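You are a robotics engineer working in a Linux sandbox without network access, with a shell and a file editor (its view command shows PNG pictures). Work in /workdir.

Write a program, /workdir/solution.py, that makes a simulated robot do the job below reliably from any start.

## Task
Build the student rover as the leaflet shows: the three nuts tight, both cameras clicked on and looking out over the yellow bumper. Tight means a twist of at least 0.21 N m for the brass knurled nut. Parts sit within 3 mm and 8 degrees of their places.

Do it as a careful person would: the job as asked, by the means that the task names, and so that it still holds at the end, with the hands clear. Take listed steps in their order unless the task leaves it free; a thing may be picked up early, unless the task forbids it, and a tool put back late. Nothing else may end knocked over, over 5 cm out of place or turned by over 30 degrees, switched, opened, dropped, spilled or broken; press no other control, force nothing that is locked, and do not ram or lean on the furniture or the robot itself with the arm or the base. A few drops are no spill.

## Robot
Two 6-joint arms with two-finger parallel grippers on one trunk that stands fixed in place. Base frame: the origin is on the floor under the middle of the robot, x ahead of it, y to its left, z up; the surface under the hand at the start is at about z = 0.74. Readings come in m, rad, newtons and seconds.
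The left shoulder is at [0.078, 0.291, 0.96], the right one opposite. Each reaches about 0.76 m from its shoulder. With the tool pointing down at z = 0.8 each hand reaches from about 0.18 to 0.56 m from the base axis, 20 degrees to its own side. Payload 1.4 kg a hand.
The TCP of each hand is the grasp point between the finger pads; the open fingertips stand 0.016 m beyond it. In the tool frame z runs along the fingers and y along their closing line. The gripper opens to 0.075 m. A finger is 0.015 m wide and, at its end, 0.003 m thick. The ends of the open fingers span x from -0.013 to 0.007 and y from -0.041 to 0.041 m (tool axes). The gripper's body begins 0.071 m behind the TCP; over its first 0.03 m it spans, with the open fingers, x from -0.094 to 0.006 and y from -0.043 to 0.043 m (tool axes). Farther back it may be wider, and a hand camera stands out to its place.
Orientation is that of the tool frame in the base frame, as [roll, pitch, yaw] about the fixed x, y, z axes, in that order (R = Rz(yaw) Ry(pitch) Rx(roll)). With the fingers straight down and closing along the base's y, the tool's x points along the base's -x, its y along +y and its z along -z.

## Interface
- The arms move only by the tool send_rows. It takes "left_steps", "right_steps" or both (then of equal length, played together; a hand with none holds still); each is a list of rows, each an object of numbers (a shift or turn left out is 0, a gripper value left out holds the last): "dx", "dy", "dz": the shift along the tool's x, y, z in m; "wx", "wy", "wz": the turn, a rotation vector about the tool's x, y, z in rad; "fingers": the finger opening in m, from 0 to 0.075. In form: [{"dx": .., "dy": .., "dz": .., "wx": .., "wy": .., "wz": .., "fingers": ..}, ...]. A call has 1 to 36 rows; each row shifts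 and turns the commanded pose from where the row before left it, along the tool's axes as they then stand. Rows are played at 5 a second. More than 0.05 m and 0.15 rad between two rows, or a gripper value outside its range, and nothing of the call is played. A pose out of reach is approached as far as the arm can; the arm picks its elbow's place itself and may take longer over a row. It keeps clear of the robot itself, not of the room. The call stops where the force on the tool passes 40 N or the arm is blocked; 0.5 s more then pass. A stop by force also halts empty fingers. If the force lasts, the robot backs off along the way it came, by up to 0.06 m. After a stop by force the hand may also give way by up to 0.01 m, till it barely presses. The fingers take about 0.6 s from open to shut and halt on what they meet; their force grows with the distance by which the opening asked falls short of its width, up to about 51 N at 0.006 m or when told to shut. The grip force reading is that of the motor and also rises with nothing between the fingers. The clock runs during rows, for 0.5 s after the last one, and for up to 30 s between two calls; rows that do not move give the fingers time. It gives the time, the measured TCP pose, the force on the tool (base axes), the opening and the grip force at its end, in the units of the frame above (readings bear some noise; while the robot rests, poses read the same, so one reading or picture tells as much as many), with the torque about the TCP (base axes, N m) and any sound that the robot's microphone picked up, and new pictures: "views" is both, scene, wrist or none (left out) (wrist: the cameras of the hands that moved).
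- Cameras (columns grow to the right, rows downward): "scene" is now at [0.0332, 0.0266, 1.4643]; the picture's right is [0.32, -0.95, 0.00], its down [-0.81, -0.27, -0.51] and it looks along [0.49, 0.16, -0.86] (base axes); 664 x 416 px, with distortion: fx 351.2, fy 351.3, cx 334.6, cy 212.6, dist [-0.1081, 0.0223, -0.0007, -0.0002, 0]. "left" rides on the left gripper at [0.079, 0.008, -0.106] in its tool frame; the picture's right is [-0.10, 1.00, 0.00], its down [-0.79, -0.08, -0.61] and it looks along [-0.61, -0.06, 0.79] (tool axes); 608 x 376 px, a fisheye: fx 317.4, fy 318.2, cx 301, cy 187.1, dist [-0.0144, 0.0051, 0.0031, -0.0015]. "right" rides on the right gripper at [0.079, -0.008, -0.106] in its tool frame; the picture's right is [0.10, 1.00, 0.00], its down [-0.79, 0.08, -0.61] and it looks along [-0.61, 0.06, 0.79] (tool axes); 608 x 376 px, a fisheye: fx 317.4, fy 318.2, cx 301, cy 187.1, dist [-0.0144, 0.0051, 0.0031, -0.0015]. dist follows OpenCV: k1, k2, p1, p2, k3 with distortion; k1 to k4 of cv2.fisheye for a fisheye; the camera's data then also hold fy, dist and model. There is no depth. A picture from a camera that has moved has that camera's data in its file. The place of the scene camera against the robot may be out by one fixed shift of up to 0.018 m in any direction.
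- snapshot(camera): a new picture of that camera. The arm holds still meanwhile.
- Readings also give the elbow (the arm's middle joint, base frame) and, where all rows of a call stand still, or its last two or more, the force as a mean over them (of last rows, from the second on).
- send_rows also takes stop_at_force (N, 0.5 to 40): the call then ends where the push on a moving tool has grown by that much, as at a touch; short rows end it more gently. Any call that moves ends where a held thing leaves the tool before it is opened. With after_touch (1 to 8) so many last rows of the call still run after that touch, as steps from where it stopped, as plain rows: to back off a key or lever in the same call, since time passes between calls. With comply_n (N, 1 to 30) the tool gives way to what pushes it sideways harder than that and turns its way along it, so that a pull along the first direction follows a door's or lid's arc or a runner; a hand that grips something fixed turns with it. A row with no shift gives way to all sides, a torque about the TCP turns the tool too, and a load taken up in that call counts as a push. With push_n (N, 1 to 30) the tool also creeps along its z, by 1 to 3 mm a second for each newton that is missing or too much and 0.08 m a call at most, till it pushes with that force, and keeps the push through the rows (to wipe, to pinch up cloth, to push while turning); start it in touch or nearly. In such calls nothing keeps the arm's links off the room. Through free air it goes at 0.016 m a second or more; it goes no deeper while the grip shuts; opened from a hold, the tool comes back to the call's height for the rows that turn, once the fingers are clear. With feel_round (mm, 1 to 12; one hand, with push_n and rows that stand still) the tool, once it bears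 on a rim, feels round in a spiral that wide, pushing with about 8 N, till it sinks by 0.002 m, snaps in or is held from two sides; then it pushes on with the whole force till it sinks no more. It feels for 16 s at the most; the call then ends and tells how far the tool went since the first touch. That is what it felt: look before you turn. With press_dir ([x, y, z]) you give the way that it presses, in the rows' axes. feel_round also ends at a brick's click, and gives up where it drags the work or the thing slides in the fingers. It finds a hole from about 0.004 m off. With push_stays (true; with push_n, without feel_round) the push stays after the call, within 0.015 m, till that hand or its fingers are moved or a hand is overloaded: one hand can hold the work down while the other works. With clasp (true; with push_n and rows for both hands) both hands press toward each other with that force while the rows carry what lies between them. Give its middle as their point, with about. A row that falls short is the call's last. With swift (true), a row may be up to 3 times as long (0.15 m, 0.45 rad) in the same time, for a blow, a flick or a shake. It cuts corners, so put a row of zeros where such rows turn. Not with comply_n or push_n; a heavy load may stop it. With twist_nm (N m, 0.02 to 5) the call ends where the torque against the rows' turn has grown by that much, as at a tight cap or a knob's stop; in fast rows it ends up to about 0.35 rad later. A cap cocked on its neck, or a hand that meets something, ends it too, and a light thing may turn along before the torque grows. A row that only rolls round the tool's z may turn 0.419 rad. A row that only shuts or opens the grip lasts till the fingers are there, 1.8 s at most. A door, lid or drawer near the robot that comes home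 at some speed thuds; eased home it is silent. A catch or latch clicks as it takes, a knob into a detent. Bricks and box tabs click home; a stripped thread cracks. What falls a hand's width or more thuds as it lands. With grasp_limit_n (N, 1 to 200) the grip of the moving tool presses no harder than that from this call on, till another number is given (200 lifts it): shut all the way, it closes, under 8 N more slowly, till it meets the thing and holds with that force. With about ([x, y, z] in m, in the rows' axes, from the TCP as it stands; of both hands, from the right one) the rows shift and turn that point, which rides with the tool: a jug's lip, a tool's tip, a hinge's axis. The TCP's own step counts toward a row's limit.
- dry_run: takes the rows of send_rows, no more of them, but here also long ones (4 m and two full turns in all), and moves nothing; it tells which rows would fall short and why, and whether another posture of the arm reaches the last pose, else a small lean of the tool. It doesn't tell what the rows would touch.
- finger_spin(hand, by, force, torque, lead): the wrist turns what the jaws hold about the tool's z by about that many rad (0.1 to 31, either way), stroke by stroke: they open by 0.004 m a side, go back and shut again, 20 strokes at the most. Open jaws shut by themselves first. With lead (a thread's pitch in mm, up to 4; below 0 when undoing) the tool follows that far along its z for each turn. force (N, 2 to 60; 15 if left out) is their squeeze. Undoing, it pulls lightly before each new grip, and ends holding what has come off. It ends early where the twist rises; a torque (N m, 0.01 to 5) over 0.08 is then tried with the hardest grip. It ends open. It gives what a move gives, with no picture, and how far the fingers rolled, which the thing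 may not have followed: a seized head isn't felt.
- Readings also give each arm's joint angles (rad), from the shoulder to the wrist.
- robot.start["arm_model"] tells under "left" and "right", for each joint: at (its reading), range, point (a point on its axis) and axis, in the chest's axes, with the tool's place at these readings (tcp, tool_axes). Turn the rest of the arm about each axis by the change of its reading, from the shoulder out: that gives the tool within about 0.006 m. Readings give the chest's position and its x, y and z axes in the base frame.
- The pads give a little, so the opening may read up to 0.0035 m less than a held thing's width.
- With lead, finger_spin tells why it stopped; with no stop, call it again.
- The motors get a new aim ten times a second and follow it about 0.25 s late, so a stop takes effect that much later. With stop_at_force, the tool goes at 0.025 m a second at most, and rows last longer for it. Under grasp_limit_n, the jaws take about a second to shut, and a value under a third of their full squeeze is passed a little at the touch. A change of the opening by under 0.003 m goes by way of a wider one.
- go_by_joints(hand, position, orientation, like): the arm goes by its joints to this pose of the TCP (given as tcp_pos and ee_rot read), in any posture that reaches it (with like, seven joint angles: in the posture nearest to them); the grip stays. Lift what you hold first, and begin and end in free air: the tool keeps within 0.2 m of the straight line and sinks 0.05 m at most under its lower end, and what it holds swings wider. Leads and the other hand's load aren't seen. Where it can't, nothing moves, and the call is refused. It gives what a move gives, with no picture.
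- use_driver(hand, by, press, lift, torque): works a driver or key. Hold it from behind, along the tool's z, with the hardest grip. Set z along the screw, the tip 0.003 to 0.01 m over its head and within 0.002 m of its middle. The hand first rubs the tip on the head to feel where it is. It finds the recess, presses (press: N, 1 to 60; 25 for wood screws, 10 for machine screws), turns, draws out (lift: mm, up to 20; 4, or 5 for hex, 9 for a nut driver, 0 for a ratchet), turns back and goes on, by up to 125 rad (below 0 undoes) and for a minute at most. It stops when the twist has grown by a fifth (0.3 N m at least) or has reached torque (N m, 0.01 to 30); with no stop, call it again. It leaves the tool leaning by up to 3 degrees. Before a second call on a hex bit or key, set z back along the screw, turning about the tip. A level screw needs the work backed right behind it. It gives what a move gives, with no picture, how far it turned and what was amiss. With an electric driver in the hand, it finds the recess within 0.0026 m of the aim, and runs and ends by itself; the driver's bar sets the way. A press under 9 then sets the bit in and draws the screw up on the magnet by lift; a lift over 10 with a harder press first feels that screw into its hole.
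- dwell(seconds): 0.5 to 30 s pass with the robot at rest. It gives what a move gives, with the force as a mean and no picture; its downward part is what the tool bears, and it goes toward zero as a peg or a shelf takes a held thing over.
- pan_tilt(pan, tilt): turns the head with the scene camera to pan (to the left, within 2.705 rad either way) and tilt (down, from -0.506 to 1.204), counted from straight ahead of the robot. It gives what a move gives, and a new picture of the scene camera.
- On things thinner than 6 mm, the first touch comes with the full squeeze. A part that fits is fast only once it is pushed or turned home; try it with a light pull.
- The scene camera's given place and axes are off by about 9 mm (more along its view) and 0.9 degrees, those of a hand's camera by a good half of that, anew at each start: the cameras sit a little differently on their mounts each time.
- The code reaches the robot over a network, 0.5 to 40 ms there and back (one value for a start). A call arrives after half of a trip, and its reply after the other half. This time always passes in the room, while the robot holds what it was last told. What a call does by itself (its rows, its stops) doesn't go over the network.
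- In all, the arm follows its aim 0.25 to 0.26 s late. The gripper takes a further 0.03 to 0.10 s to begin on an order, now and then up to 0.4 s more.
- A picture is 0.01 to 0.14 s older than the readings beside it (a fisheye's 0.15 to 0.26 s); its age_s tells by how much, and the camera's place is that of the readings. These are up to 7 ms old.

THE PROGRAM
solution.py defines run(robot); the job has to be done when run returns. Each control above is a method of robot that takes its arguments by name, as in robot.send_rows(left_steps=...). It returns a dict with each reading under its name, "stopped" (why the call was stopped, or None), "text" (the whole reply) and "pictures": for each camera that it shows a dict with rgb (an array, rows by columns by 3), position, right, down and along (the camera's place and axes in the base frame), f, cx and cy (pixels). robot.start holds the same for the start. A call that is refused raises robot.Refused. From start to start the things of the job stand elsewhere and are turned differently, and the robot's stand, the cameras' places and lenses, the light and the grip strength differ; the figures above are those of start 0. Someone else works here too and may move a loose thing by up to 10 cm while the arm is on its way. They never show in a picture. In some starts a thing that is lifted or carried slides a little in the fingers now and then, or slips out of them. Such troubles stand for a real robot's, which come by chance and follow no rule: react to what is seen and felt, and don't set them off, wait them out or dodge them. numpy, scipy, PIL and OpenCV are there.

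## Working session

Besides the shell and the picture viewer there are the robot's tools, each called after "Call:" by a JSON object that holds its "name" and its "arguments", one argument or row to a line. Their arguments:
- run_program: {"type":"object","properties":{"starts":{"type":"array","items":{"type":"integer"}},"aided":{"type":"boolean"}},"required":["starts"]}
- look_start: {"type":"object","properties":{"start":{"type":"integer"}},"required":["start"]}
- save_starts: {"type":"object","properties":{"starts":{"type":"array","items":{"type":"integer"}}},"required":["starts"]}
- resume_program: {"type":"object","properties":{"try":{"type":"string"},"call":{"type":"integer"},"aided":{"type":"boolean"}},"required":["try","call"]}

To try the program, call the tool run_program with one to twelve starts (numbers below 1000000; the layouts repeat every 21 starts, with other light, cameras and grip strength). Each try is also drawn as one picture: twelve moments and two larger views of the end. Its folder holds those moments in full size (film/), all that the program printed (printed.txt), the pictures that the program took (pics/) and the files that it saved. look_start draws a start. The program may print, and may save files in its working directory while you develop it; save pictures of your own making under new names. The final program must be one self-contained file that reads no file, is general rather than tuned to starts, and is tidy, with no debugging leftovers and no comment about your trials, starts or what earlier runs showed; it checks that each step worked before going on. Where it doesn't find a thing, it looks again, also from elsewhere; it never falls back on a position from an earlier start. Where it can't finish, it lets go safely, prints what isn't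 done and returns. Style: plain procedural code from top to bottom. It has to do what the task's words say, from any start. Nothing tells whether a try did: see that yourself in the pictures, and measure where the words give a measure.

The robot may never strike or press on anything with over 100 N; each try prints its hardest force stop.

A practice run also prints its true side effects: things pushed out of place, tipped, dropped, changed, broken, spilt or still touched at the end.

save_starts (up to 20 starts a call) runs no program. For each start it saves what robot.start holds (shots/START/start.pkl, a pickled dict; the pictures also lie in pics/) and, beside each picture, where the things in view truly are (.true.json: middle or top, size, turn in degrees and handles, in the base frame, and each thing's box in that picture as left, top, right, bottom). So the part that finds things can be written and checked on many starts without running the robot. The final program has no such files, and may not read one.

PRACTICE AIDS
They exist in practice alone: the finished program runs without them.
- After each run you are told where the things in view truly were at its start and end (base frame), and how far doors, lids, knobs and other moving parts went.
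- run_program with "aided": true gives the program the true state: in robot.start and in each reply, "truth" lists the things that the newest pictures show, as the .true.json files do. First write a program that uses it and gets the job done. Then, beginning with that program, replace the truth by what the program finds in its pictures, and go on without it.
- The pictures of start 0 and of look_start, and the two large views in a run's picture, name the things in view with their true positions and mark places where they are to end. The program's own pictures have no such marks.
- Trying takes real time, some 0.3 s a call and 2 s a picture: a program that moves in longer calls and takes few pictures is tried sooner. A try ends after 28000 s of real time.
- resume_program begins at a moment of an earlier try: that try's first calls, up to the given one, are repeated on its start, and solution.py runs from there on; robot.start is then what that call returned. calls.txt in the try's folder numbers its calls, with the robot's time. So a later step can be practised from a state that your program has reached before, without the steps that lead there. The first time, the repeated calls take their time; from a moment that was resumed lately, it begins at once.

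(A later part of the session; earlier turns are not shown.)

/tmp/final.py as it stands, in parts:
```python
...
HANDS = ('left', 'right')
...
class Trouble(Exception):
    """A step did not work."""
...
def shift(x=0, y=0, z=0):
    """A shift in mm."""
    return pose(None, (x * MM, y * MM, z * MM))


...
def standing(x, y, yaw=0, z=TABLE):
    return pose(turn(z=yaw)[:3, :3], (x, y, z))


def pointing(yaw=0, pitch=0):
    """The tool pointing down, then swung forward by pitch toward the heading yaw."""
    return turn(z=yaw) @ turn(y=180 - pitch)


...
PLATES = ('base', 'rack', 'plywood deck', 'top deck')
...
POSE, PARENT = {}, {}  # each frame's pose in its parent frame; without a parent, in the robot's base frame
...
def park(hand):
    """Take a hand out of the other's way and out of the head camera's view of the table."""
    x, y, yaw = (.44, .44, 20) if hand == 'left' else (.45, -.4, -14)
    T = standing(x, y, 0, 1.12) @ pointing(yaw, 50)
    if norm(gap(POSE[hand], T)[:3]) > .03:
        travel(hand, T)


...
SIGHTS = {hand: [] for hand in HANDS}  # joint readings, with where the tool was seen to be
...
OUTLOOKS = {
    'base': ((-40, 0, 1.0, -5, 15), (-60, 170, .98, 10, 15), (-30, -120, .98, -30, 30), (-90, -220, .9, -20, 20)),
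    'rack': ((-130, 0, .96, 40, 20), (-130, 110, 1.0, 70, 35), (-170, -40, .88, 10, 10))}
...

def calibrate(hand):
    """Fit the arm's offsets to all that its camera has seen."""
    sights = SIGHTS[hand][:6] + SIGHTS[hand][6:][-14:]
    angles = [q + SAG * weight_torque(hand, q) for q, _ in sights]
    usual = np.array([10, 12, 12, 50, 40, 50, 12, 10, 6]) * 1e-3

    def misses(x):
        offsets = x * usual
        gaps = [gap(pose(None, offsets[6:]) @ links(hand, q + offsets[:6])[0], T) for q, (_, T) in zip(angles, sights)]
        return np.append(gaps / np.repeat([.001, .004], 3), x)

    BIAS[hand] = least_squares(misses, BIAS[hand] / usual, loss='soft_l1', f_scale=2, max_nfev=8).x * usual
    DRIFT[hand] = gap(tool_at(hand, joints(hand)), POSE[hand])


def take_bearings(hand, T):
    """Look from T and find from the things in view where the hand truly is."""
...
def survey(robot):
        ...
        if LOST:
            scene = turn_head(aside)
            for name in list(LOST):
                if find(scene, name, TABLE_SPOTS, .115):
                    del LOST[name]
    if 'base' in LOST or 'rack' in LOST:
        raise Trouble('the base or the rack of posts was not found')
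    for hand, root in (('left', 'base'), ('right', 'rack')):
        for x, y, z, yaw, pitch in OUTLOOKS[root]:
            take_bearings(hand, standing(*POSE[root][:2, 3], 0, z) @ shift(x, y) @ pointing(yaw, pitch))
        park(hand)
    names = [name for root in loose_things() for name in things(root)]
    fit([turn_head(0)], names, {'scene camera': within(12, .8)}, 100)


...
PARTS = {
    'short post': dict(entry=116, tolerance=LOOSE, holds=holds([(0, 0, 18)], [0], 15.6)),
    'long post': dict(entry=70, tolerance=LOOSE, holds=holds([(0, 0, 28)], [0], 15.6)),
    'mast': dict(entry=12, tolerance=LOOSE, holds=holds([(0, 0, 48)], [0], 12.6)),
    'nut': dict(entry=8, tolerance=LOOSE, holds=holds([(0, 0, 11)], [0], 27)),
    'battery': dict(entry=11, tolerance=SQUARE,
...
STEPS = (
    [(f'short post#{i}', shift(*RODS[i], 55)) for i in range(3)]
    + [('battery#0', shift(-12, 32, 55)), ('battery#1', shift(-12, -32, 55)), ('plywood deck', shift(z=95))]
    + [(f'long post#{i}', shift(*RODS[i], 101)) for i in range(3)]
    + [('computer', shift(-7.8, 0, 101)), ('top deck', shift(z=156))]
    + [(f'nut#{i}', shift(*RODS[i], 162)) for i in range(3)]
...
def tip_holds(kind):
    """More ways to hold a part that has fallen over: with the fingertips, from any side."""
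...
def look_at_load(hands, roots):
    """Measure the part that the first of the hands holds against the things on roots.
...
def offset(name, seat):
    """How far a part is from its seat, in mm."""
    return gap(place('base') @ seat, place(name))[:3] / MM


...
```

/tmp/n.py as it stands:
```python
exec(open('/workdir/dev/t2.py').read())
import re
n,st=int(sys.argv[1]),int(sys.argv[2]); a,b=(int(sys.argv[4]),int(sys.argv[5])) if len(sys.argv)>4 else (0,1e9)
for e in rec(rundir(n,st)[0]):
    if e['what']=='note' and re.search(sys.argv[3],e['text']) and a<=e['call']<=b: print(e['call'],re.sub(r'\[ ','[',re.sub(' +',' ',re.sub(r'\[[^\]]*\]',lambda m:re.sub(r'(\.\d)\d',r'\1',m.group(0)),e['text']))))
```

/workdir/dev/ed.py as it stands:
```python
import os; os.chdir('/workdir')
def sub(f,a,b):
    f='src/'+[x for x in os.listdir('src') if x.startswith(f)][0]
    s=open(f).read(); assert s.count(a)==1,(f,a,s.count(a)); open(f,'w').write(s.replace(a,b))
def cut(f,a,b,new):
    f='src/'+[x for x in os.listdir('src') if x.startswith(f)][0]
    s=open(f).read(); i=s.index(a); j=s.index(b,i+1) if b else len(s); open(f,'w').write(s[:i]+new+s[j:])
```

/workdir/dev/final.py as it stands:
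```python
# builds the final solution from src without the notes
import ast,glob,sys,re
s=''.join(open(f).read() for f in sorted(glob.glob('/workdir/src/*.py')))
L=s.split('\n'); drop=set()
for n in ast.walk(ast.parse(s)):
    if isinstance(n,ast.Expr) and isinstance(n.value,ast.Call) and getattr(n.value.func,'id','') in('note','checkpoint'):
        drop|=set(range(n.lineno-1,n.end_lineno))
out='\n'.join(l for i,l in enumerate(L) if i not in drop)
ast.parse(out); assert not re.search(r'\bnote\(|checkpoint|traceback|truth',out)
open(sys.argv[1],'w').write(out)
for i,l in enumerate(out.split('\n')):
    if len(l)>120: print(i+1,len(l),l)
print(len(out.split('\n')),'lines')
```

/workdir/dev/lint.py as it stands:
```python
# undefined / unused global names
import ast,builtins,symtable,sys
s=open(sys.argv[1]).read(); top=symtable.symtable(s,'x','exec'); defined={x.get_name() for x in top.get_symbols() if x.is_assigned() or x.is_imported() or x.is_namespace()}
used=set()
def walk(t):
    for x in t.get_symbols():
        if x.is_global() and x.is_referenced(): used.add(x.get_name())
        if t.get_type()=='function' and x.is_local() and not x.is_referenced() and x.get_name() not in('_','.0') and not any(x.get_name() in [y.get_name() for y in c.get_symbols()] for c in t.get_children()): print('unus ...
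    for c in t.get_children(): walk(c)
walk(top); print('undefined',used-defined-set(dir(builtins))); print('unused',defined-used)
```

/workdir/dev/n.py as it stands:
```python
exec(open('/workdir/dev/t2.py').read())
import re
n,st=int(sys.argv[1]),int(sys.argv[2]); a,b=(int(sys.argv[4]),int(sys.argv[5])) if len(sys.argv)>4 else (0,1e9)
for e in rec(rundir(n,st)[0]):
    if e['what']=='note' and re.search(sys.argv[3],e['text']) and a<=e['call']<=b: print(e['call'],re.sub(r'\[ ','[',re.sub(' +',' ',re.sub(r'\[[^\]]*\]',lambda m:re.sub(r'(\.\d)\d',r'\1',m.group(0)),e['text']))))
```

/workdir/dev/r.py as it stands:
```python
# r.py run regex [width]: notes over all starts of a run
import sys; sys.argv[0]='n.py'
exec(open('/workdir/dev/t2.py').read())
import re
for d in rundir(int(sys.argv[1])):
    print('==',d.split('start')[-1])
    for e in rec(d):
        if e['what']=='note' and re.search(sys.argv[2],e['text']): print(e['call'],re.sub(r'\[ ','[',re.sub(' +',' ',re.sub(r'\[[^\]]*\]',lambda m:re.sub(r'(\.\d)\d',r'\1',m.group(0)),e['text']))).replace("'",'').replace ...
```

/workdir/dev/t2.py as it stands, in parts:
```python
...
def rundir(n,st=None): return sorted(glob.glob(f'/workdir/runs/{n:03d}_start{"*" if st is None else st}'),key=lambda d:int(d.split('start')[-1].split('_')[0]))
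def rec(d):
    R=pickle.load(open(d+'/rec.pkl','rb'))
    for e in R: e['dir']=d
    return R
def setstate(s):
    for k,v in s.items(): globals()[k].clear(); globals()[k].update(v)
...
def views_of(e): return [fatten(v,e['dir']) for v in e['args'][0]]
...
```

```bash
cd /workdir && cat > /tmp/e9.py <<'EOF'
exec(open('/workdir/dev/ed.py').read())
import re,glob
D=dict(
pose='A pose is a 4 by 4 matrix; R is its rotation and p its place.',
carry='Points given in the frame T, as seen from outside it.',
twist='A pose as six numbers: its shift and its rotation vector.',
moved="T shifted and turned by the six numbers x, in the base's axes.",
heading="The way that T's x points, in degrees to the left.",
lean="How far T's z is from upright, in degrees.",
weight_torque="The torque of the arm's own weight on each joint.",
level='An outline laid flat at height z.',
front='An outline stood up at x, facing toward -x.',
turned='A round body with this profile of radii and heights.',
part_models='The bodies and patches that make up each kind of thing.',
chain='A frame and all the frames that it rides on.',
place="A frame's pose in the robot's base frame.",
loose_things='The things that lie on the table by themselves.',
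project="The pixels at which a view shows the points X of its camera's frame.",
as_view="A picture made ready for fitting: smoothed, with its grain and its camera's frame.",
agreement="The share of the things' edges that the views confirm.",
bottom="The height of a thing's lowest point if it lies at T.",
read_tool="The tool's pose as the motors read it.",
held='The part that a hand holds, or None.',
check_stop='Raise Trouble if the last move did not get through.',
outward="The level direction from the arm's foot to T.",
line='Joint angles that take the tool straight from A to B.',
clearance='How far points that ride on T stay from the things in tree, from the table and from the trunk.',
stated_pose="A camera's pose as the robot states it.",
in_hand="The held part's pose in the tool's frame.",
open_up='Take the strain off the arm, then open the fingers.',
set_down='Lay the held part on the table at spot.',
at_seat='Whether a part was last seen within the tolerances of its seat.',
)
for f in glob.glob('src/*.py'):
    s=open(f).read()
    for k,v in D.items(): s=re.sub(r'(?m)^(def %s\(.*\):\n)'%k,lambda m:m.group(1)+'    """'+v+'"""\n',s)
    open(f,'w').write(s)
EOF
python3 /tmp/e9.py; python3 dev/final.py /tmp/final.py; for r in 21 27 28 29; do python3 dev/r.py $r 'REFIND.* (True|False) False' 100 | tr '\n' ' ' | sed 's/== [0-9]* \(== [0-9]* \)*==/==/g'; echo; done
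```

```text
1981 lines
== 101 519 REFIND nut#0 True False [35.8 -30.9 ] 519 REFIND nut#1 True False [-9.4 13.4] 519 REFIND nut#2 True False [-1.1 16.5] 589 REFIND base True False [-37.1 150.1] == 106 432 REFIND top deck True False [-21.4 96.7 ] == 107 545 REFIND nut#0 True False [71.5 -46.0] == 108 222 REFIND nut#1 True False [-0.5 14.3] == 111 
== 135 162 REFIND battery#0 True False [-44.2 -52.6] == 136 155 REFIND nut#0 True False [-6.7 14.1] == 137 36 REFIND nut#0 True False [-12.4 6.7] 36 REFIND nut#2 True False [-13.1 9.5] 1477 REFIND crossbar True False [-10.0 78.7] == 142 36 REFIND nut#2 True False [11.9 12.0] 
== 112 36 REFIND nut#0 True False [18.1 97.8] 36 REFIND nut#1 True False [-36.8 -60.7] 36 REFIND nut#2 True False [-8.0 14.7] 263 REFIND plywood deck True False [-30.5 75.1] == 113 36 REFIND black camera True False [9.0 2.7] 36 REFIND nut#0 True False [14.7 9.2] == 114 1149 REFIND white camera True False [-8.0 16.3] == 118 371 REFIND plywood deck True False [-38.1 -57.3] == 119 36 REFIND nut#2 True False [17. 3.7] == 121 710 REFIND computer True False [-6.8 83.7] == 134 164 REFIND nut#1 False False [-295.0 -59.1] 164 REFIND white camera True False [-50.4 9.5] 286 REFIND nut#1 False False [-295.1 -59.1] 408 REFIND nut#1 False False [-295.2 -59.4 ] 530 REFIND nut#1 False False [-294.9 -59.2] 652 REFIND nut#1 False False [-295.1 -59.2] == 143 
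== 164 263 REFIND plywood deck True False [31.2 40.7] == 166 1006 REFIND black camera True False [-25.1 -74.9] == 168 36 REFIND nut#1 True False [-6.5 16.2] == 169 156 REFIND battery#0 True False [-31.2 64.2] == 170 36 REFIND nut#2 True False [2.0 10.3] 288 REFIND plywood deck True False [-46.1 -75.7] == 174 36 REFIND nut#0 True False [-12.6 12.1] 233 REFIND plywood deck True False [-6.5 -70.7] == 175 
```

```bash
cd /workdir && cat > /tmp/e10.py <<'EOF'
exec(open('/workdir/dev/ed.py').read())
sub('f',"""        calibrate(hand)
    return best[0]
""","""        calibrate(hand)
""")
sub('f',"""        for x, y, z, yaw, pitch in OUTLOOKS[root]:
            take_bearings(hand, standing(*POSE[root][:2, 3], 0, z) @ shift(x, y) @ pointing(yaw, pitch))
        park(hand)
""","""        for aside in (0, 40, -40):
            for x, y, z, yaw, pitch in OUTLOOKS[root]:
                take_bearings(hand, standing(*POSE[root][:2, 3], 0, z) @ shift(x, y + aside) @ pointing(yaw, pitch))
            if len(SIGHTS[hand]) > 1:
                break
        else:
            raise Trouble(f'the {hand} arm could not be calibrated')
        park(hand)
""")
EOF
python3 /tmp/e10.py; cat > /tmp/c.py <<'EOF'
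import sys; sys.argv[0]='n.py'
exec(open('/workdir/dev/t2.py').read())
print([tuple(len(v) for v in [e for e in rec(d) if e['what']=='check'][0]['state']['SIGHTS'].values()) for r in (27,28,29) for d in rundir(r)])
# replay look_at_load on 165
R=rec(rundir(29,165)[0]); name='black camera'
for e in R:
    if e['what']=='measure' and e['call'] in (1110,1189,1265,1266,1267):
        setstate(e['before']); V={v['frame'].split()[0]:v for v in views_of(e)}
        snap=lambda h:V[h]
        look_at_load(HANDS,['base']); print(e['call'],offset(name,dict(STEPS)[name]))
for k in PARTS: 
    if k not in PLATES: print(k,sorted({round(w*1e3,1) for _,_,w in tip_holds(k)}),len(tip_holds(k)))
EOF
python3 /tmp/c.py; python3 dev/final.py solution.py; python3 -c "import solution"; python3 dev/lint.py solution.py | grep -v 'unused local'; cp -r src old/src030
```

```text
[(4, 3), (4, 3), (4, 3), (4, 3), (4, 3), (4, 3), (4, 3), (4, 3), (4, 3), (4, 3), (4, 3), (3, 3), (4, 3), (4, 3), (4, 3), (4, 3), (4, 3), (4, 3), (4, 3), (4, 3), (4, 3), (4, 3), (4, 3), (4, 3), (4, 3), (4, 3), (4, 3), (4, 3), (4, 3), (4, 3), (4, 3), (4, 3)]
loose 17.429120932968203
load 1 0.6842717062876005 0.6105184985276262 1036.5 [ 2.    0.42 -2.34  2.89 24.61  6.92]
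load 4 0.6819693595769187 0.6135411413864822 1035.0 [ 0.03  0.02 -0.09 -0.88  1.47  0.2 ]
1110 [ 0.02  3.06 17.75]
loose 12.180324227393655
load 1 0.6178279711212041 0.6205124827533602 1065.0 [ 2.22  0.21 -2.79 -2.77 55.16 -8.51]
load 4 0.6269920825986592 0.6210804029136371 1064.0 [-0.01  0.02  0.06 -1.41 -1.36 -0.76]
1189 [ 1.13  3.16 14.02]
loose 0.9252336960443586
load 1 0.650779601301994 0.6160953175899867 1063.0 [-0.07  0.12 -0.72  2.13 18.93  6.46]
1265 [ 0.98  0.71 11.48]
short post [np.float64(15.5), np.float64(40.0)] 147
long post [np.float64(15.6), np.float64(55.0)] 147
mast [np.float64(12.7)] 144
nut [np.float64(16.0), np.float64(26.7)] 75
battery [np.float64(30.0), np.float64(33.6)] 291
computer [np.float64(28.0), np.float64(48.0)] 291
black camera [np.float64(23.8), np.float64(26.0)] 291
crossbar [8.0, np.float64(20.0), np.float64(23.6)] 311
white camera [np.float64(26.2), np.float64(34.2), np.float64(44.2)] 435
1985 lines
undefined set()
unused {'run', 'skin'}
```

Call:
{"name": "run_program", "arguments": {
  "starts": [176,177,178,179,180,181,182,183,184,185,186,187]
}}

```text
start 176: the program ran to its end; ended at 1844 s after 1275 calls; force stops 0; side effects: none; picture: runs/030_start176/film.png
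truly, at the start (base frame, m): round drive base middle [0.494, 0.189, 0.826], turned -90.0 degrees; blue battery pack middle [0.45, 0.045, 0.755], turned -90.0 degrees; blue battery pack middle [0.459, -0.026, 0.755], turned -104.0 degrees; short black post middle [0.534, 0.02, 0.774], turned -90.0 degrees; long silver post middle [0.586, 0.02, 0.782], turned -90.0 degrees; short black post middle [0.534, -0.03, 0.774], turned -90.0 degrees; long silver post middle [0.586, -0.03, 0.782], turned -90.0 degrees; short black post middle [0.534, -0.08, 0.774], turned -90.0 degrees; long silver post middle [0.586, -0.08, 0.782], turned -90.0 degrees; plywood deck middle [0.355, 0.476, 0.748], turned -83.0 degrees; mini computer middle [0.452, -0.153, 0.754], turned -90.0 degrees; black top deck middle [0.527, 0.473, 0.75], turned -88.0 degrees; mast rod middle [0.534, -0.13, 0.789], turned -90.0 degrees; mast rod middle [0.586, -0.13, 0.789], turned -90.0 degrees; red crossbar middle [0.318, 0.278, 0.751], turned -65.0 degrees; brass knurled nut middle [0.297, 0.059, 0.748], turned 163.0 degrees
truly, at the end (base frame, m): round drive base middle [0.494, 0.19, 0.826], turned -90.0 degrees; long silver post middle [0.463, 0.115, 0.868], turned -70.0 degrees; plywood deck middle [0.498, 0.19, 0.843], turned -90.0 degrees; black top deck middle [0.499, 0.189, 0.906], turned -90.0 degrees; mast rod middle [0.509, 0.149, 0.951], turned -70.0 degrees; mast rod middle [0.51, 0.229, 0.951], turned -60.0 degrees; red crossbar middle [0.509, 0.19, 0.997], turned -90.0 degrees; brass knurled nut middle [0.552, 0.189, 0.91], turned -174.0 degrees; brass knurled nut middle [0.464, 0.115, 0.91], turned -160.0 degrees; brass knurled nut middle [0.465, 0.265, 0.91], turned -136.0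 degrees; stereo camera middle [0.451, 0.189, 0.915], turned -91.0 degrees; white mast camera middle [0.509, 0.19, 1.017], turned -90.0 degrees; yellow cover plate middle [0.44, -0.325, 0.747], turned -90.0 degrees; red spoke plate middle [0.545, -0.47, 0.747], turned -90.0 degrees; black roller middle [0.32, -0.384, 0.756], turned -90.0 degrees; black roller middle [0.32, -0.43, 0.756], turned -90.0 degrees
The rover is built.

start 177: the program ran to its end; ended at 1943 s after 1364 calls; force stops 0; side effects: none; picture: runs/030_start177/film.png
truly, at the start (base frame, m): round drive base middle [0.508, 0.216, 0.826], turned -72.0 degrees; blue battery pack middle [0.438, 0.037, 0.755], turned -96.0 degrees; blue battery pack middle [0.449, -0.021, 0.755], turned -97.0 degrees; short black post middle [0.534, 0.02, 0.774], turned -90.0 degrees; long silver post middle [0.586, 0.02, 0.782], turned -90.0 degrees; short black post middle [0.534, -0.03, 0.774], turned -90.0 degrees; long silver post middle [0.586, -0.03, 0.782], turned -90.0 degrees; short black post middle [0.534, -0.08, 0.774], turned -90.0 degrees; long silver post middle [0.586, -0.08, 0.782], turned -90.0 degrees; plywood deck middle [0.356, 0.523, 0.748], turned -86.0 degrees; mini computer middle [0.428, -0.146, 0.754], turned -100.0 degrees; black top deck middle [0.541, 0.486, 0.75], turned -95.0 degrees; mast rod middle [0.534, -0.13, 0.789], turned -90.0 degrees; mast rod middle [0.586, -0.13, 0.789], turned -90.0 degrees; red crossbar middle [0.314, 0.299, 0.751], turned -104.0 degrees; brass knurled nut middle [0.316, 0.074, 0.748], turned 175.0 degrees
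truly, at the end (base frame, m): round drive base middle [0.508, 0.216, 0.826], turned -72.0 degrees; long silver post middle [0.457, 0.278, 0.868], turned -63.0 degrees; long silver post middle [0.502, 0.136, 0.868], turned -72.0 degrees; plywood deck middle [0.511, 0.217, 0.843], turned -72.0 degrees; mini computer middle [0.499, 0.214, 0.855], turned -72.0 degrees; black top deck middle [0.511, 0.217, 0.906], turned -72.0 degrees; mast rod middle [0.533, 0.182, 0.951], turned -62.0 degrees; mast rod middle [0.509, 0.258, 0.951], turned -52.0 degrees; red crossbar middle [0.521, 0.22, 0.997], turned -72.0 degrees; brass knurled nut middle [0.563, 0.234, 0.91], turned -177.0 degrees; brass knurled nut middle [0.502, 0.135, 0.91], turned 154.0 degrees; brass knurled nut middle [0.456, 0.278, 0.91], turned -138.0 degrees; stereo camera middle [0.466, 0.203, 0.915], turned -72.0 degrees; white mast camera middle [0.521, 0.22, 1.017], turned -72.0 degrees; yellow cover plate middle [0.44, -0.325, 0.747], turned -90.0 degrees; black roller middle [0.32, -0.384, 0.756], turned -90.0 degrees
The rover is built.

start 178: the program ran to its end; ended at 1930 s after 1338 calls; force stops 0; side effects: none; picture: runs/030_start178/film.png
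truly, at the start (base frame, m): round drive base middle [0.463, 0.196, 0.826], turned -94.0 degrees; blue battery pack middle [0.442, 0.044, 0.755], turned -90.0 degrees; blue battery pack middle [0.453, -0.02, 0.755], turned -99.0 degrees; short black post middle [0.534, 0.02, 0.774], turned -90.0 degrees; long silver post middle [0.586, 0.02, 0.782], turned -90.0 degrees; short black post middle [0.534, -0.03, 0.774], turned -90.0 degrees; long silver post middle [0.586, -0.03, 0.782], turned -90.0 degrees; short black post middle [0.534, -0.08, 0.774], turned -90.0 degrees; long silver post middle [0.586, -0.08, 0.782], turned -90.0 degrees; plywood deck middle [0.354, 0.446, 0.748], turned -91.0 degrees; mini computer middle [0.422, -0.11, 0.754], turned -86.0 degrees; black top deck middle [0.526, 0.52, 0.75], turned -92.0 degrees; mast rod middle [0.534, -0.13, 0.789], turned -90.0 degrees; mast rod middle [0.586, -0.13, 0.789], turned -90.0 degrees; red crossbar middle [0.297, 0.267, 0.751], turned -71.0 degrees; brass knurled nut middle [0.308, 0.033, 0.748], turned 156.0 degrees
truly, at the end (base frame, m): round drive base middle [0.462, 0.197, 0.826], turned -94.0 degrees; short black post middle [0.427, 0.124, 0.815], turned -74.0 degrees; long silver post middle [0.427, 0.124, 0.868], turned -85.0 degrees; plywood deck middle [0.466, 0.197, 0.843], turned -94.0 degrees; black top deck middle [0.466, 0.196, 0.906], turned -94.0 degrees; mast rod middle [0.474, 0.156, 0.951], turned -63.0 degrees; mast rod middle [0.479, 0.236, 0.951], turned -52.0 degrees; red crossbar middle [0.477, 0.196, 0.997], turned -93.0 degrees; brass knurled nut middle [0.428, 0.124, 0.91], turned 153.0 degrees; brass knurled nut middle [0.52, 0.193, 0.91], turned -163.0 degrees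; brass knurled nut middle [0.437, 0.273, 0.91], turned 171.0 degrees; stereo camera middle [0.418, 0.2, 0.915], turned -93.0 degrees; white mast camera middle [0.477, 0.196, 1.017], turned -94.0 degrees; yellow cover plate middle [0.44, -0.325, 0.747], turned -90.0 degrees; black roller middle [0.32, -0.384, 0.756], turned -90.0 degrees; black roller middle [0.32, -0.43, 0.756], turned -90.0 degrees
The rover is built.

start 179: the program ran to its end; ended at 1910 s after 1320 calls; force stops 0; side effects: none; picture: runs/030_start179/film.png
truly, at the start (base frame, m): round drive base middle [0.466, 0.231, 0.826], turned -92.0 degrees; blue battery pack middle [0.452, 0.068, 0.755], turned -92.0 degrees; blue battery pack middle [0.444, 0.011, 0.755], turned -96.0 degrees; short black post middle [0.534, 0.02, 0.774], turned -90.0 degrees; long silver post middle [0.586, 0.02, 0.782], turned -90.0 degrees; short black post middle [0.534, -0.03, 0.774], turned -90.0 degrees; long silver post middle [0.586, -0.03, 0.782], turned -90.0 degrees; short black post middle [0.534, -0.08, 0.774], turned -90.0 degrees; long silver post middle [0.586, -0.08, 0.782], turned -90.0 degrees; plywood deck middle [0.346, 0.504, 0.748], turned -85.0 degrees; mini computer middle [0.453, -0.087, 0.754], turned -78.0 degrees; black top deck middle [0.533, 0.521, 0.75], turned -79.0 degrees; mast rod middle [0.534, -0.13, 0.789], turned -90.0 degrees; mast rod middle [0.586, -0.13, 0.789], turned -90.0 degrees; red crossbar middle [0.3, 0.203, 0.751], turned -82.0 degrees; brass knurled nut middle [0.361, 0.034, 0.748], turned -180.0 degrees
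truly, at the end (base frame, m): round drive base middle [0.466, 0.231, 0.826], turned -92.0 degrees; long silver post middle [0.432, 0.157, 0.868], turned -72.0 degrees; plywood deck middle [0.47, 0.23, 0.843], turned -93.0 degrees; black top deck middle [0.47, 0.23, 0.906], turned -92.0 degrees; mast rod middle [0.479, 0.19, 0.951], turned -62.0 degrees; mast rod middle [0.482, 0.27, 0.951], turned -52.0 degrees; red crossbar middle [0.481, 0.23, 0.997], turned -92.0 degrees; brass knurled nut middle [0.433, 0.157, 0.91], turned 178.0 degrees; brass knurled nut middle [0.524, 0.228, 0.91], turned 166.0 degrees; brass knurled nut middle [0.439, 0.307, 0.91], turned -157.0 degrees; stereo camera middle [0.422, 0.232, 0.915], turned -92.0 degrees; white mast camera middle [0.481, 0.23, 1.017], turned -92.0 degrees; yellow cover plate middle [0.44, -0.325, 0.747], turned -90.0 degrees; red spoke plate middle [0.545, -0.47, 0.747], turned -90.0 degrees; black roller middle [0.32, -0.384, 0.756], turned -90.0 degrees; black roller middle [0.32, -0.43, 0.756], turned -90.0 degrees
The rover is built.

start 180: the program ran to its end; ended at 1983 s after 1361 calls; force stops 0; side effects: none; picture: runs/030_start180/film.png
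truly, at the start (base frame, m): round drive base middle [0.48, 0.195, 0.826], turned -92.0 degrees; blue battery pack middle [0.456, 0.033, 0.755], turned -87.0 degrees; blue battery pack middle [0.461, -0.028, 0.755], turned -89.0 degrees; short black post middle [0.534, 0.02, 0.774], turned -90.0 degrees; long silver post middle [0.586, 0.02, 0.782], turned -90.0 degrees; short black post middle [0.534, -0.03, 0.774], turned -90.0 degrees; long silver post middle [0.586, -0.03, 0.782], turned -90.0 degrees; short black post middle [0.534, -0.08, 0.774], turned -90.0 degrees; long silver post middle [0.586, -0.08, 0.782], turned -90.0 degrees; plywood deck middle [0.354, 0.438, 0.748], turned -89.0 degrees; mini computer middle [0.414, -0.154, 0.754], turned -86.0 degrees; black top deck middle [0.54, 0.497, 0.75], turned -87.0 degrees; mast rod middle [0.534, -0.13, 0.789], turned -90.0 degrees; mast rod middle [0.586, -0.13, 0.789], turned -90.0 degrees; red crossbar middle [0.304, 0.197, 0.751], turned -116.0 degrees; brass knurled nut middle [0.376, 0.041, 0.748], turned -176.0 degrees
truly, at the end (base frame, m): round drive base middle [0.48, 0.195, 0.826], turned -93.0 degrees; long silver post middle [0.447, 0.121, 0.868], turned -83.0 degrees; plywood deck middle [0.484, 0.196, 0.843], turned -92.0 degrees; black top deck middle [0.485, 0.194, 0.906], turned -93.0 degrees; mast rod middle [0.493, 0.154, 0.951], turned -62.0 degrees; mast rod middle [0.497, 0.234, 0.951], turned -52.0 degrees; red crossbar middle [0.495, 0.194, 0.997], turned -93.0 degrees; brass knurled nut middle [0.538, 0.193, 0.91], turned -176.0 degrees; brass knurled nut middle [0.447, 0.122, 0.91], turned -148.0 degrees; brass knurled nut middle [0.454, 0.271, 0.91], turned -148.0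 degrees; stereo camera middle [0.437, 0.197, 0.915], turned -92.0 degrees; white mast camera middle [0.495, 0.194, 1.017], turned -93.0 degrees; yellow cover plate middle [0.44, -0.325, 0.747], turned -90.0 degrees; black roller middle [0.32, -0.384, 0.756], turned -90.0 degrees; black roller middle [0.32, -0.43, 0.756], turned -90.0 degrees; black roller middle [0.32, -0.476, 0.756], turned -90.0 degrees
The rover is built.

start 181: the program ran to its end; ended at 1905 s after 1336 calls; force stops 0; side effects: none; picture: runs/030_start181/film.png
truly, at the start (base frame, m): round drive base middle [0.52, 0.232, 0.826], turned -94.0 degrees; blue battery pack middle [0.441, 0.048, 0.755], turned -88.0 degrees; blue battery pack middle [0.455, -0.023, 0.755], turned -98.0 degrees; short black post middle [0.534, 0.02, 0.774], turned -90.0 degrees; long silver post middle [0.586, 0.02, 0.782], turned -90.0 degrees; short black post middle [0.534, -0.03, 0.774], turned -90.0 degrees; long silver post middle [0.586, -0.03, 0.782], turned -90.0 degrees; short black post middle [0.534, -0.08, 0.774], turned -90.0 degrees; long silver post middle [0.586, -0.08, 0.782], turned -90.0 degrees; plywood deck middle [0.359, 0.501, 0.748], turned -82.0 degrees; mini computer middle [0.466, -0.152, 0.754], turned -91.0 degrees; black top deck middle [0.538, 0.468, 0.75], turned -88.0 degrees; mast rod middle [0.534, -0.13, 0.789], turned -90.0 degrees; mast rod middle [0.586, -0.13, 0.789], turned -90.0 degrees; red crossbar middle [0.359, 0.226, 0.751], turned -81.0 degrees; brass knurled nut middle [0.359, 0.039, 0.748], turned 177.0 degrees
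truly, at the end (base frame, m): round drive base middle [0.52, 0.232, 0.826], turned -94.0 degrees; long silver post middle [0.496, 0.309, 0.868], turned -54.0 degrees; short black post middle [0.484, 0.159, 0.815], turned -64.0 degrees; long silver post middle [0.485, 0.16, 0.868], turned -65.0 degrees; plywood deck middle [0.524, 0.232, 0.843], turned -95.0 degrees; black top deck middle [0.525, 0.231, 0.906], turned -94.0 degrees; mast rod middle [0.532, 0.191, 0.951], turned -64.0 degrees; mast rod middle [0.538, 0.27, 0.951], turned -53.0 degrees; red crossbar middle [0.535, 0.231, 0.997], turned -94.0 degrees; brass knurled nut middle [0.484, 0.16, 0.91], turned -174.0 degrees; brass knurled nut middle [0.496, 0.309, 0.91], turned -139.0 degrees; brass knurled nut middle [0.578, 0.228, 0.91], turned -159.0 degrees; stereo camera middle [0.477, 0.235, 0.915], turned -94.0 degrees; white mast camera middle [0.535, 0.231, 1.017], turned -94.0 degrees; yellow cover plate middle [0.44, -0.325, 0.747], turned -90.0 degrees; black roller middle [0.32, -0.384, 0.756], turned -90.0 degrees
The rover is built.

start 182: the program ran to its end; ended at 2135 s after 1459 calls; force stops 0; side effects: none; picture: runs/030_start182/film.png
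truly, at the start (base frame, m): round drive base middle [0.453, 0.205, 0.826], turned -88.0 degrees; blue battery pack middle [0.439, 0.038, 0.755], turned -95.0 degrees; blue battery pack middle [0.438, -0.02, 0.755], turned -91.0 degrees; short black post middle [0.534, 0.02, 0.774], turned -90.0 degrees; long silver post middle [0.586, 0.02, 0.782], turned -90.0 degrees; short black post middle [0.534, -0.03, 0.774], turned -90.0 degrees; long silver post middle [0.586, -0.03, 0.782], turned -90.0 degrees; short black post middle [0.534, -0.08, 0.774], turned -90.0 degrees; long silver post middle [0.586, -0.08, 0.782], turned -90.0 degrees; plywood deck middle [0.361, 0.514, 0.748], turned -83.0 degrees; mini computer middle [0.46, -0.12, 0.754], turned -82.0 degrees; black top deck middle [0.54, 0.503, 0.75], turned -82.0 degrees; mast rod middle [0.534, -0.13, 0.789], turned -90.0 degrees; mast rod middle [0.586, -0.13, 0.789], turned -90.0 degrees; red crossbar middle [0.295, 0.29, 0.751], turned -71.0 degrees; brass knurled nut middle [0.37, 0.032, 0.748], turned -171.0 degrees
truly, at the end (base frame, m): round drive base middle [0.453, 0.205, 0.826], turned -88.0 degrees; long silver post middle [0.425, 0.129, 0.868], turned -76.0 degrees; plywood deck middle [0.457, 0.205, 0.843], turned -88.0 degrees; black top deck middle [0.456, 0.205, 0.906], turned -89.0 degrees; mast rod middle [0.468, 0.165, 0.951], turned -67.0 degrees; mast rod middle [0.465, 0.245, 0.951], turned -57.0 degrees; red crossbar middle [0.466, 0.205, 0.997], turned -88.0 degrees; brass knurled nut middle [0.511, 0.207, 0.91], turned -164.0 degrees; brass knurled nut middle [0.421, 0.279, 0.91], turned -166.0 degrees; brass knurled nut middle [0.425, 0.129, 0.91], turned -162.0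 degrees; stereo camera middle [0.408, 0.204, 0.915], turned -88.0 degrees; white mast camera middle [0.466, 0.205, 1.017], turned -88.0 degrees; yellow cover plate middle [0.44, -0.325, 0.747], turned -90.0 degrees; black roller middle [0.32, -0.384, 0.756], turned -90.0 degrees; black roller middle [0.32, -0.43, 0.756], turned -90.0 degrees; red spoke plate middle [0.545, -0.47, 0.747], turned -90.0 degrees
nut: the left arm stopped: stopped in row 16 (left hand): the held thing left the tool; the commanded pose is now the measured one
nut: the left arm stopped: stopped in row 14 (left hand): the held thing left the tool; the commanded pose is now the measured one
nut: the left arm stopped: stopped in row 15 (left hand): the held thing left the tool; the commanded pose is now the measured one
The rover is built.

start 183: the program ran to its end; ended at 2033 s after 1386 calls; force stops 0; side effects: none; picture: runs/030_start183/film.png
truly, at the start (base frame, m): round drive base middle [0.471, 0.23, 0.826], turned -103.0 degrees; blue battery pack middle [0.452, 0.064, 0.755], turned -93.0 degrees; blue battery pack middle [0.457, -0.001, 0.755], turned -101.0 degrees; short black post middle [0.534, 0.02, 0.774], turned -90.0 degrees; long silver post middle [0.586, 0.02, 0.782], turned -90.0 degrees; short black post middle [0.534, -0.03, 0.774], turned -90.0 degrees; long silver post middle [0.586, -0.03, 0.782], turned -90.0 degrees; short black post middle [0.534, -0.08, 0.774], turned -90.0 degrees; long silver post middle [0.586, -0.08, 0.782], turned -90.0 degrees; plywood deck middle [0.342, 0.502, 0.748], turned -86.0 degrees; mini computer middle [0.466, -0.081, 0.754], turned -95.0 degrees; black top deck middle [0.537, 0.493, 0.75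], turned -92.0 degrees; mast rod middle [0.534, -0.13, 0.789], turned -90.0 degrees; mast rod middle [0.586, -0.13, 0.789], turned -90.0 degrees; red crossbar middle [0.288, 0.289, 0.751], turned -103.0 degrees; brass knurled nut middle [0.359, 0.041, 0.748], turned -168.0 degrees
truly, at the end (base frame, m): round drive base middle [0.471, 0.231, 0.826], turned -103.0 degrees; short black post middle [0.425, 0.164, 0.815], turned -73.0 degrees; long silver post middle [0.425, 0.164, 0.868], turned -72.0 degrees; plywood deck middle [0.475, 0.23, 0.843], turned -103.0 degrees; black top deck middle [0.476, 0.229, 0.906], turned -103.0 degrees; mast rod middle [0.477, 0.188, 0.951], turned -62.0 degrees; mast rod middle [0.494, 0.266, 0.951], turned -52.0 degrees; red crossbar middle [0.486, 0.227, 0.997], turned -103.0 degrees; brass knurled nut middle [0.458, 0.31, 0.91], turned -147.0 degrees; brass knurled nut middle [0.528, 0.218, 0.91], turned -158.0 degrees; brass knurled nut middle [0.426, 0.164, 0.91], turned -158.0 degrees; stereo camera middle [0.429, 0.24, 0.915], turned -102.0 degrees; white mast camera middle [0.486, 0.227, 1.017], turned -103.0 degrees; yellow cover plate middle [0.44, -0.325, 0.747], turned -90.0 degrees; black roller middle [0.32, -0.384, 0.756], turned -90.0 degrees; black roller middle [0.32, -0.43, 0.756], turned -90.0 degrees
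battery: the left arm stopped: stopped in row 8 (left hand): the held thing left the tool; the commanded pose is now the measured one
The rover is built.

start 184: the program ran to its end; ended at 1858 s after 1277 calls; force stops 0; side effects: none; picture: runs/030_start184/film.png
truly, at the start (base frame, m): round drive base middle [0.465, 0.252, 0.826], turned -89.0 degrees; blue battery pack middle [0.458, 0.083, 0.755], turned -91.0 degrees; blue battery pack middle [0.451, -0.009, 0.755], turned -102.0 degrees; short black post middle [0.534, 0.02, 0.774], turned -90.0 degrees; long silver post middle [0.586, 0.02, 0.782], turned -90.0 degrees; short black post middle [0.534, -0.03, 0.774], turned -90.0 degrees; long silver post middle [0.586, -0.03, 0.782], turned -90.0 degrees; short black post middle [0.534, -0.08, 0.774], turned -90.0 degrees; long silver post middle [0.586, -0.08, 0.782], turned -90.0 degrees; plywood deck middle [0.343, 0.495, 0.748], turned -90.0 degrees; mini computer middle [0.435, -0.121, 0.754], turned -110.0 degrees; black top deck middle [0.523, 0.492, 0.75], turned -91.0 degrees; mast rod middle [0.534, -0.13, 0.789], turned -90.0 degrees; mast rod middle [0.586, -0.13, 0.789], turned -90.0 degrees; red crossbar middle [0.291, 0.251, 0.751], turned -103.0 degrees; brass knurled nut middle [0.354, 0.096, 0.748], turned -177.0 degrees
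truly, at the end (base frame, m): round drive base middle [0.465, 0.252, 0.826], turned -89.0 degrees; long silver post middle [0.436, 0.176, 0.868], turned -69.0 degrees; plywood deck middle [0.469, 0.253, 0.843], turned -89.0 degrees; black top deck middle [0.468, 0.252, 0.906], turned -89.0 degrees; mast rod middle [0.48, 0.212, 0.951], turned -59.0 degrees; mast rod middle [0.478, 0.292, 0.951], turned -48.0 degrees; red crossbar middle [0.479, 0.252, 0.997], turned -89.0 degrees; brass knurled nut middle [0.436, 0.176, 0.91], turned -177.0 degrees; brass knurled nut middle [0.433, 0.326, 0.91], turned -141.0 degrees; brass knurled nut middle [0.523, 0.253, 0.91], turned -157.0 degrees; stereo camera middle [0.42, 0.251, 0.915], turned -89.0 degrees; white mast camera middle [0.479, 0.252, 1.017], turned -89.0 degrees; yellow cover plate middle [0.44, -0.325, 0.747], turned -90.0 degrees; black roller middle [0.32, -0.384, 0.756], turned -90.0 degrees; black roller middle [0.32, -0.43, 0.756], turned -90.0 degrees; red spoke plate middle [0.545, -0.47, 0.747], turned -90.0 degrees
The rover is built.

start 185: the program ran to its end; ended at 2009 s after 1413 calls; force stops 0; side effects: none; picture: runs/030_start185/film.png
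truly, at the start (base frame, m): round drive base middle [0.472, 0.21, 0.826], turned -99.0 degrees; blue battery pack middle [0.452, 0.04, 0.755], turned -70.0 degrees; blue battery pack middle [0.461, -0.035, 0.755], turned -100.0 degrees; short black post middle [0.534, 0.02, 0.774], turned -90.0 degrees; long silver post middle [0.586, 0.02, 0.782], turned -90.0 degrees; short black post middle [0.534, -0.03, 0.774], turned -90.0 degrees; long silver post middle [0.586, -0.03, 0.782], turned -90.0 degrees; short black post middle [0.534, -0.08, 0.774], turned -90.0 degrees; long silver post middle [0.586, -0.08, 0.782], turned -90.0 degrees; plywood deck middle [0.333, 0.465, 0.748], turned -90.0 degrees; mini computer middle [0.463, -0.115, 0.754], turned -81.0 degrees; black top deck middle [0.532, 0.517, 0.75], turned -97.0 degrees; mast rod middle [0.534, -0.13, 0.789], turned -90.0 degrees; mast rod middle [0.586, -0.13, 0.789], turned -90.0 degrees; red crossbar middle [0.305, 0.26, 0.751], turned -89.0 degrees; brass knurled nut middle [0.376, 0.03, 0.748], turned 175.0 degrees
truly, at the end (base frame, m): round drive base middle [0.472, 0.21, 0.826], turned -99.0 degrees; long silver post middle [0.431, 0.14, 0.868], turned -78.0 degrees; plywood deck middle [0.476, 0.209, 0.843], turned -99.0 degrees; black top deck middle [0.476, 0.209, 0.906], turned -99.0 degrees; mast rod middle [0.48, 0.168, 0.951], turned -69.0 degrees; mast rod middle [0.493, 0.247, 0.951], turned -59.0 degrees; red crossbar middle [0.487, 0.207, 0.997], turned -100.0 degrees; brass knurled nut middle [0.454, 0.289, 0.91], turned -172.0 degrees; brass knurled nut middle [0.529, 0.2, 0.91], turned -171.0 degrees; brass knurled nut middle [0.43, 0.141, 0.91], turned 176.0 degrees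; stereo camera middle [0.429, 0.216, 0.915], turned -99.0 degrees; white mast camera middle [0.487, 0.207, 1.017], turned -99.0 degrees; yellow cover plate middle [0.44, -0.325, 0.747], turned -90.0 degrees; black roller middle [0.32, -0.384, 0.756], turned -90.0 degrees; black roller middle [0.32, -0.43, 0.756], turned -90.0 degrees; red spoke plate middle [0.545, -0.47, 0.747], turned -90.0 degrees
battery: the battery is not where it was
The rover is built.

start 186: the program ran to its end; ended at 2015 s after 1441 calls; force stops 0; side effects: none; picture: runs/030_start186/film.png
truly, at the start (base frame, m): round drive base middle [0.481, 0.209, 0.826], turned -93.0 degrees; blue battery pack middle [0.461, 0.043, 0.755], turned -87.0 degrees; blue battery pack middle [0.44, -0.015, 0.755], turned -93.0 degrees; short black post middle [0.534, 0.02, 0.774], turned -90.0 degrees; long silver post middle [0.586, 0.02, 0.782], turned -90.0 degrees; short black post middle [0.534, -0.03, 0.774], turned -90.0 degrees; long silver post middle [0.586, -0.03, 0.782], turned -90.0 degrees; short black post middle [0.534, -0.08, 0.774], turned -90.0 degrees; long silver post middle [0.586, -0.08, 0.782], turned -90.0 degrees; plywood deck middle [0.341, 0.463, 0.748], turned -94.0 degrees; mini computer middle [0.458, -0.123, 0.754], turned -112.0 degrees; black top deck middle [0.531, 0.455, 0.75], turned -82.0 degrees; mast rod middle [0.534, -0.13, 0.789], turned -90.0 degrees; mast rod middle [0.586, -0.13, 0.789], turned -90.0 degrees; red crossbar middle [0.32, 0.278, 0.751], turned -110.0 degrees; brass knurled nut middle [0.377, 0.041, 0.748], turned 174.0 degrees
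truly, at the end (base frame, m): round drive base middle [0.481, 0.209, 0.826], turned -94.0 degrees; short black post middle [0.447, 0.136, 0.815], turned -74.0 degrees; long silver post middle [0.446, 0.136, 0.868], turned -83.0 degrees; plywood deck middle [0.485, 0.208, 0.843], turned -94.0 degrees; black top deck middle [0.484, 0.208, 0.906], turned -94.0 degrees; mast rod middle [0.492, 0.168, 0.951], turned -63.0 degrees; mast rod middle [0.497, 0.248, 0.951], turned -51.0 degrees; red crossbar middle [0.495, 0.208, 0.997], turned -94.0 degrees; brass knurled nut middle [0.539, 0.205, 0.91], turned -167.0 degrees; brass knurled nut middle [0.456, 0.286, 0.91], turned 179.0 degrees; brass knurled nut middle [0.446, 0.136, 0.91], turned -172.0 degrees; stereo camera middle [0.436, 0.211, 0.915], turned -94.0 degrees; white mast camera middle [0.495, 0.208, 1.017], turned -93.0 degrees; yellow cover plate middle [0.44, -0.325, 0.747], turned -90.0 degrees; black roller middle [0.32, -0.384, 0.756], turned -90.0 degrees; red spoke plate middle [0.545, -0.47, 0.747], turned -90.0 degrees
nut: the left arm stopped: stopped in row 16 (left hand): the held thing left the tool; the commanded pose is now the measured one
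The rover is built.

start 187: the program ran to its end; ended at 1860 s after 1295 calls; force stops 0; side effects: none; picture: runs/030_start187/film.png
truly, at the start (base frame, m): round drive base middle [0.511, 0.231, 0.826], turned -79.0 degrees; blue battery pack middle [0.449, 0.046, 0.755], turned -75.0 degrees; blue battery pack middle [0.435, -0.029, 0.755], turned -90.0 degrees; short black post middle [0.534, 0.02, 0.774], turned -90.0 degrees; long silver post middle [0.586, 0.02, 0.782], turned -90.0 degrees; short black post middle [0.534, -0.03, 0.774], turned -90.0 degrees; long silver post middle [0.586, -0.03, 0.782], turned -90.0 degrees; short black post middle [0.534, -0.08, 0.774], turned -90.0 degrees; long silver post middle [0.586, -0.08, 0.782], turned -90.0 degrees; plywood deck middle [0.345, 0.501, 0.748], turned -86.0 degrees; mini computer middle [0.43, -0.101, 0.754], turned -99.0 degrees; black top deck middle [0.529, 0.503, 0.75], turned -97.0 degrees; mast rod middle [0.534, -0.13, 0.789], turned -90.0 degrees; mast rod middle [0.586, -0.13, 0.789], turned -90.0 degrees; red crossbar middle [0.323, 0.304, 0.751], turned -76.0 degrees; brass knurled nut middle [0.373, 0.038, 0.748], turned -179.0 degrees
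truly, at the end (base frame, m): round drive base middle [0.511, 0.231, 0.826], turned -79.0 degrees; long silver post middle [0.467, 0.298, 0.868], turned -59.0 degrees; long silver post middle [0.496, 0.151, 0.868], turned -70.0 degrees; plywood deck middle [0.514, 0.232, 0.843], turned -79.0 degrees; black top deck middle [0.515, 0.231, 0.906], turned -79.0 degrees; mast rod middle [0.532, 0.194, 0.951], turned -58.0 degrees; mast rod middle [0.517, 0.272, 0.951], turned -48.0 degrees; red crossbar middle [0.524, 0.233, 0.997], turned -79.0 degrees; brass knurled nut middle [0.496, 0.151, 0.91], turned -178.0 degrees; brass knurled nut middle [0.467, 0.298, 0.91], turned -148.0 degrees; brass knurled nut middle [0.568, 0.242, 0.91], turned -158.0 degrees; stereo camera middle [0.468, 0.222, 0.915], turned -78.0 degrees; white mast camera middle [0.524, 0.233, 1.017], turned -79.0 degrees; yellow cover plate middle [0.44, -0.325, 0.747], turned -90.0 degrees; black roller middle [0.32, -0.384, 0.756], turned -90.0 degrees; black roller middle [0.32, -0.43, 0.756], turned -90.0 degrees
The rover is built.
```

```bash
cd /workdir && cp solution.py old/solution030.py && python3 dev/n.py 29 167 'TROUBLE|SEEK|PLAN nut|ENGAGE nut|PULL|REFIND|turning' | cut -c1-260; ls runs/030_start182; grep -n -B3 'left the tool' runs/030_start182/calls.txt | cut -c1-220 | head -30; head -5 runs/030_start182/calls.txt; grep -n 'snapshot.*scene' runs/030_start182/calls.txt | head
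```

```text
553 PLAN nut#0 1.56 left 27 l0 p15 y-29 rel15
581 ENGAGE nut#0 [1.0 0.3 -0.8] [9.1, -2.4, 6.4]
584 PULL [0.6 0.1 6.8] [1.0, -0.6, -0.3]
586 turning 0.94 1.3 20.0 15.04
770 PLAN nut#1 0.97 left 27 l0 p10 y-59 rel10
795 ENGAGE nut#1 [1.0 0.6 -0.7] [3.4, -0.7, 7.6]
798 PULL [0.9 0.2 7.1] [-1.8, 0.4, -9.5]
800 turning 0.53 0.58 10.0 9.0
904 PLAN nut#2 1.01 left 27 l0 p10 y-39 rel10
934 ENGAGE nut#2 [1.1 0.1 -0.7] [5.6, -1.9, 8.9]
937 PULL [0.9 0.0 7.3] [-7.1, 3.1, -7.6]
939 turning 0.61 0.7 15.0 9.76
1055 TROUBLE nut#2 the left arm stopped: stopped in row 18 (left hand): the held thing left the tool; the commanded pose is now the measured one ['tighten', 'stroke', 'swing', 'steer', 'g', 'steer', 'play', 'check_stop']
1065 turning 0.68 2.55 10.0 50.54
calls.txt
film
film.png
pics
printed.txt
solution.py
1 3.2 s send_rows
2 3.9 s go_by_joints
3 4.7 s send_rows
4 4.7 s snapshot
5 7.9 s send_rows
```

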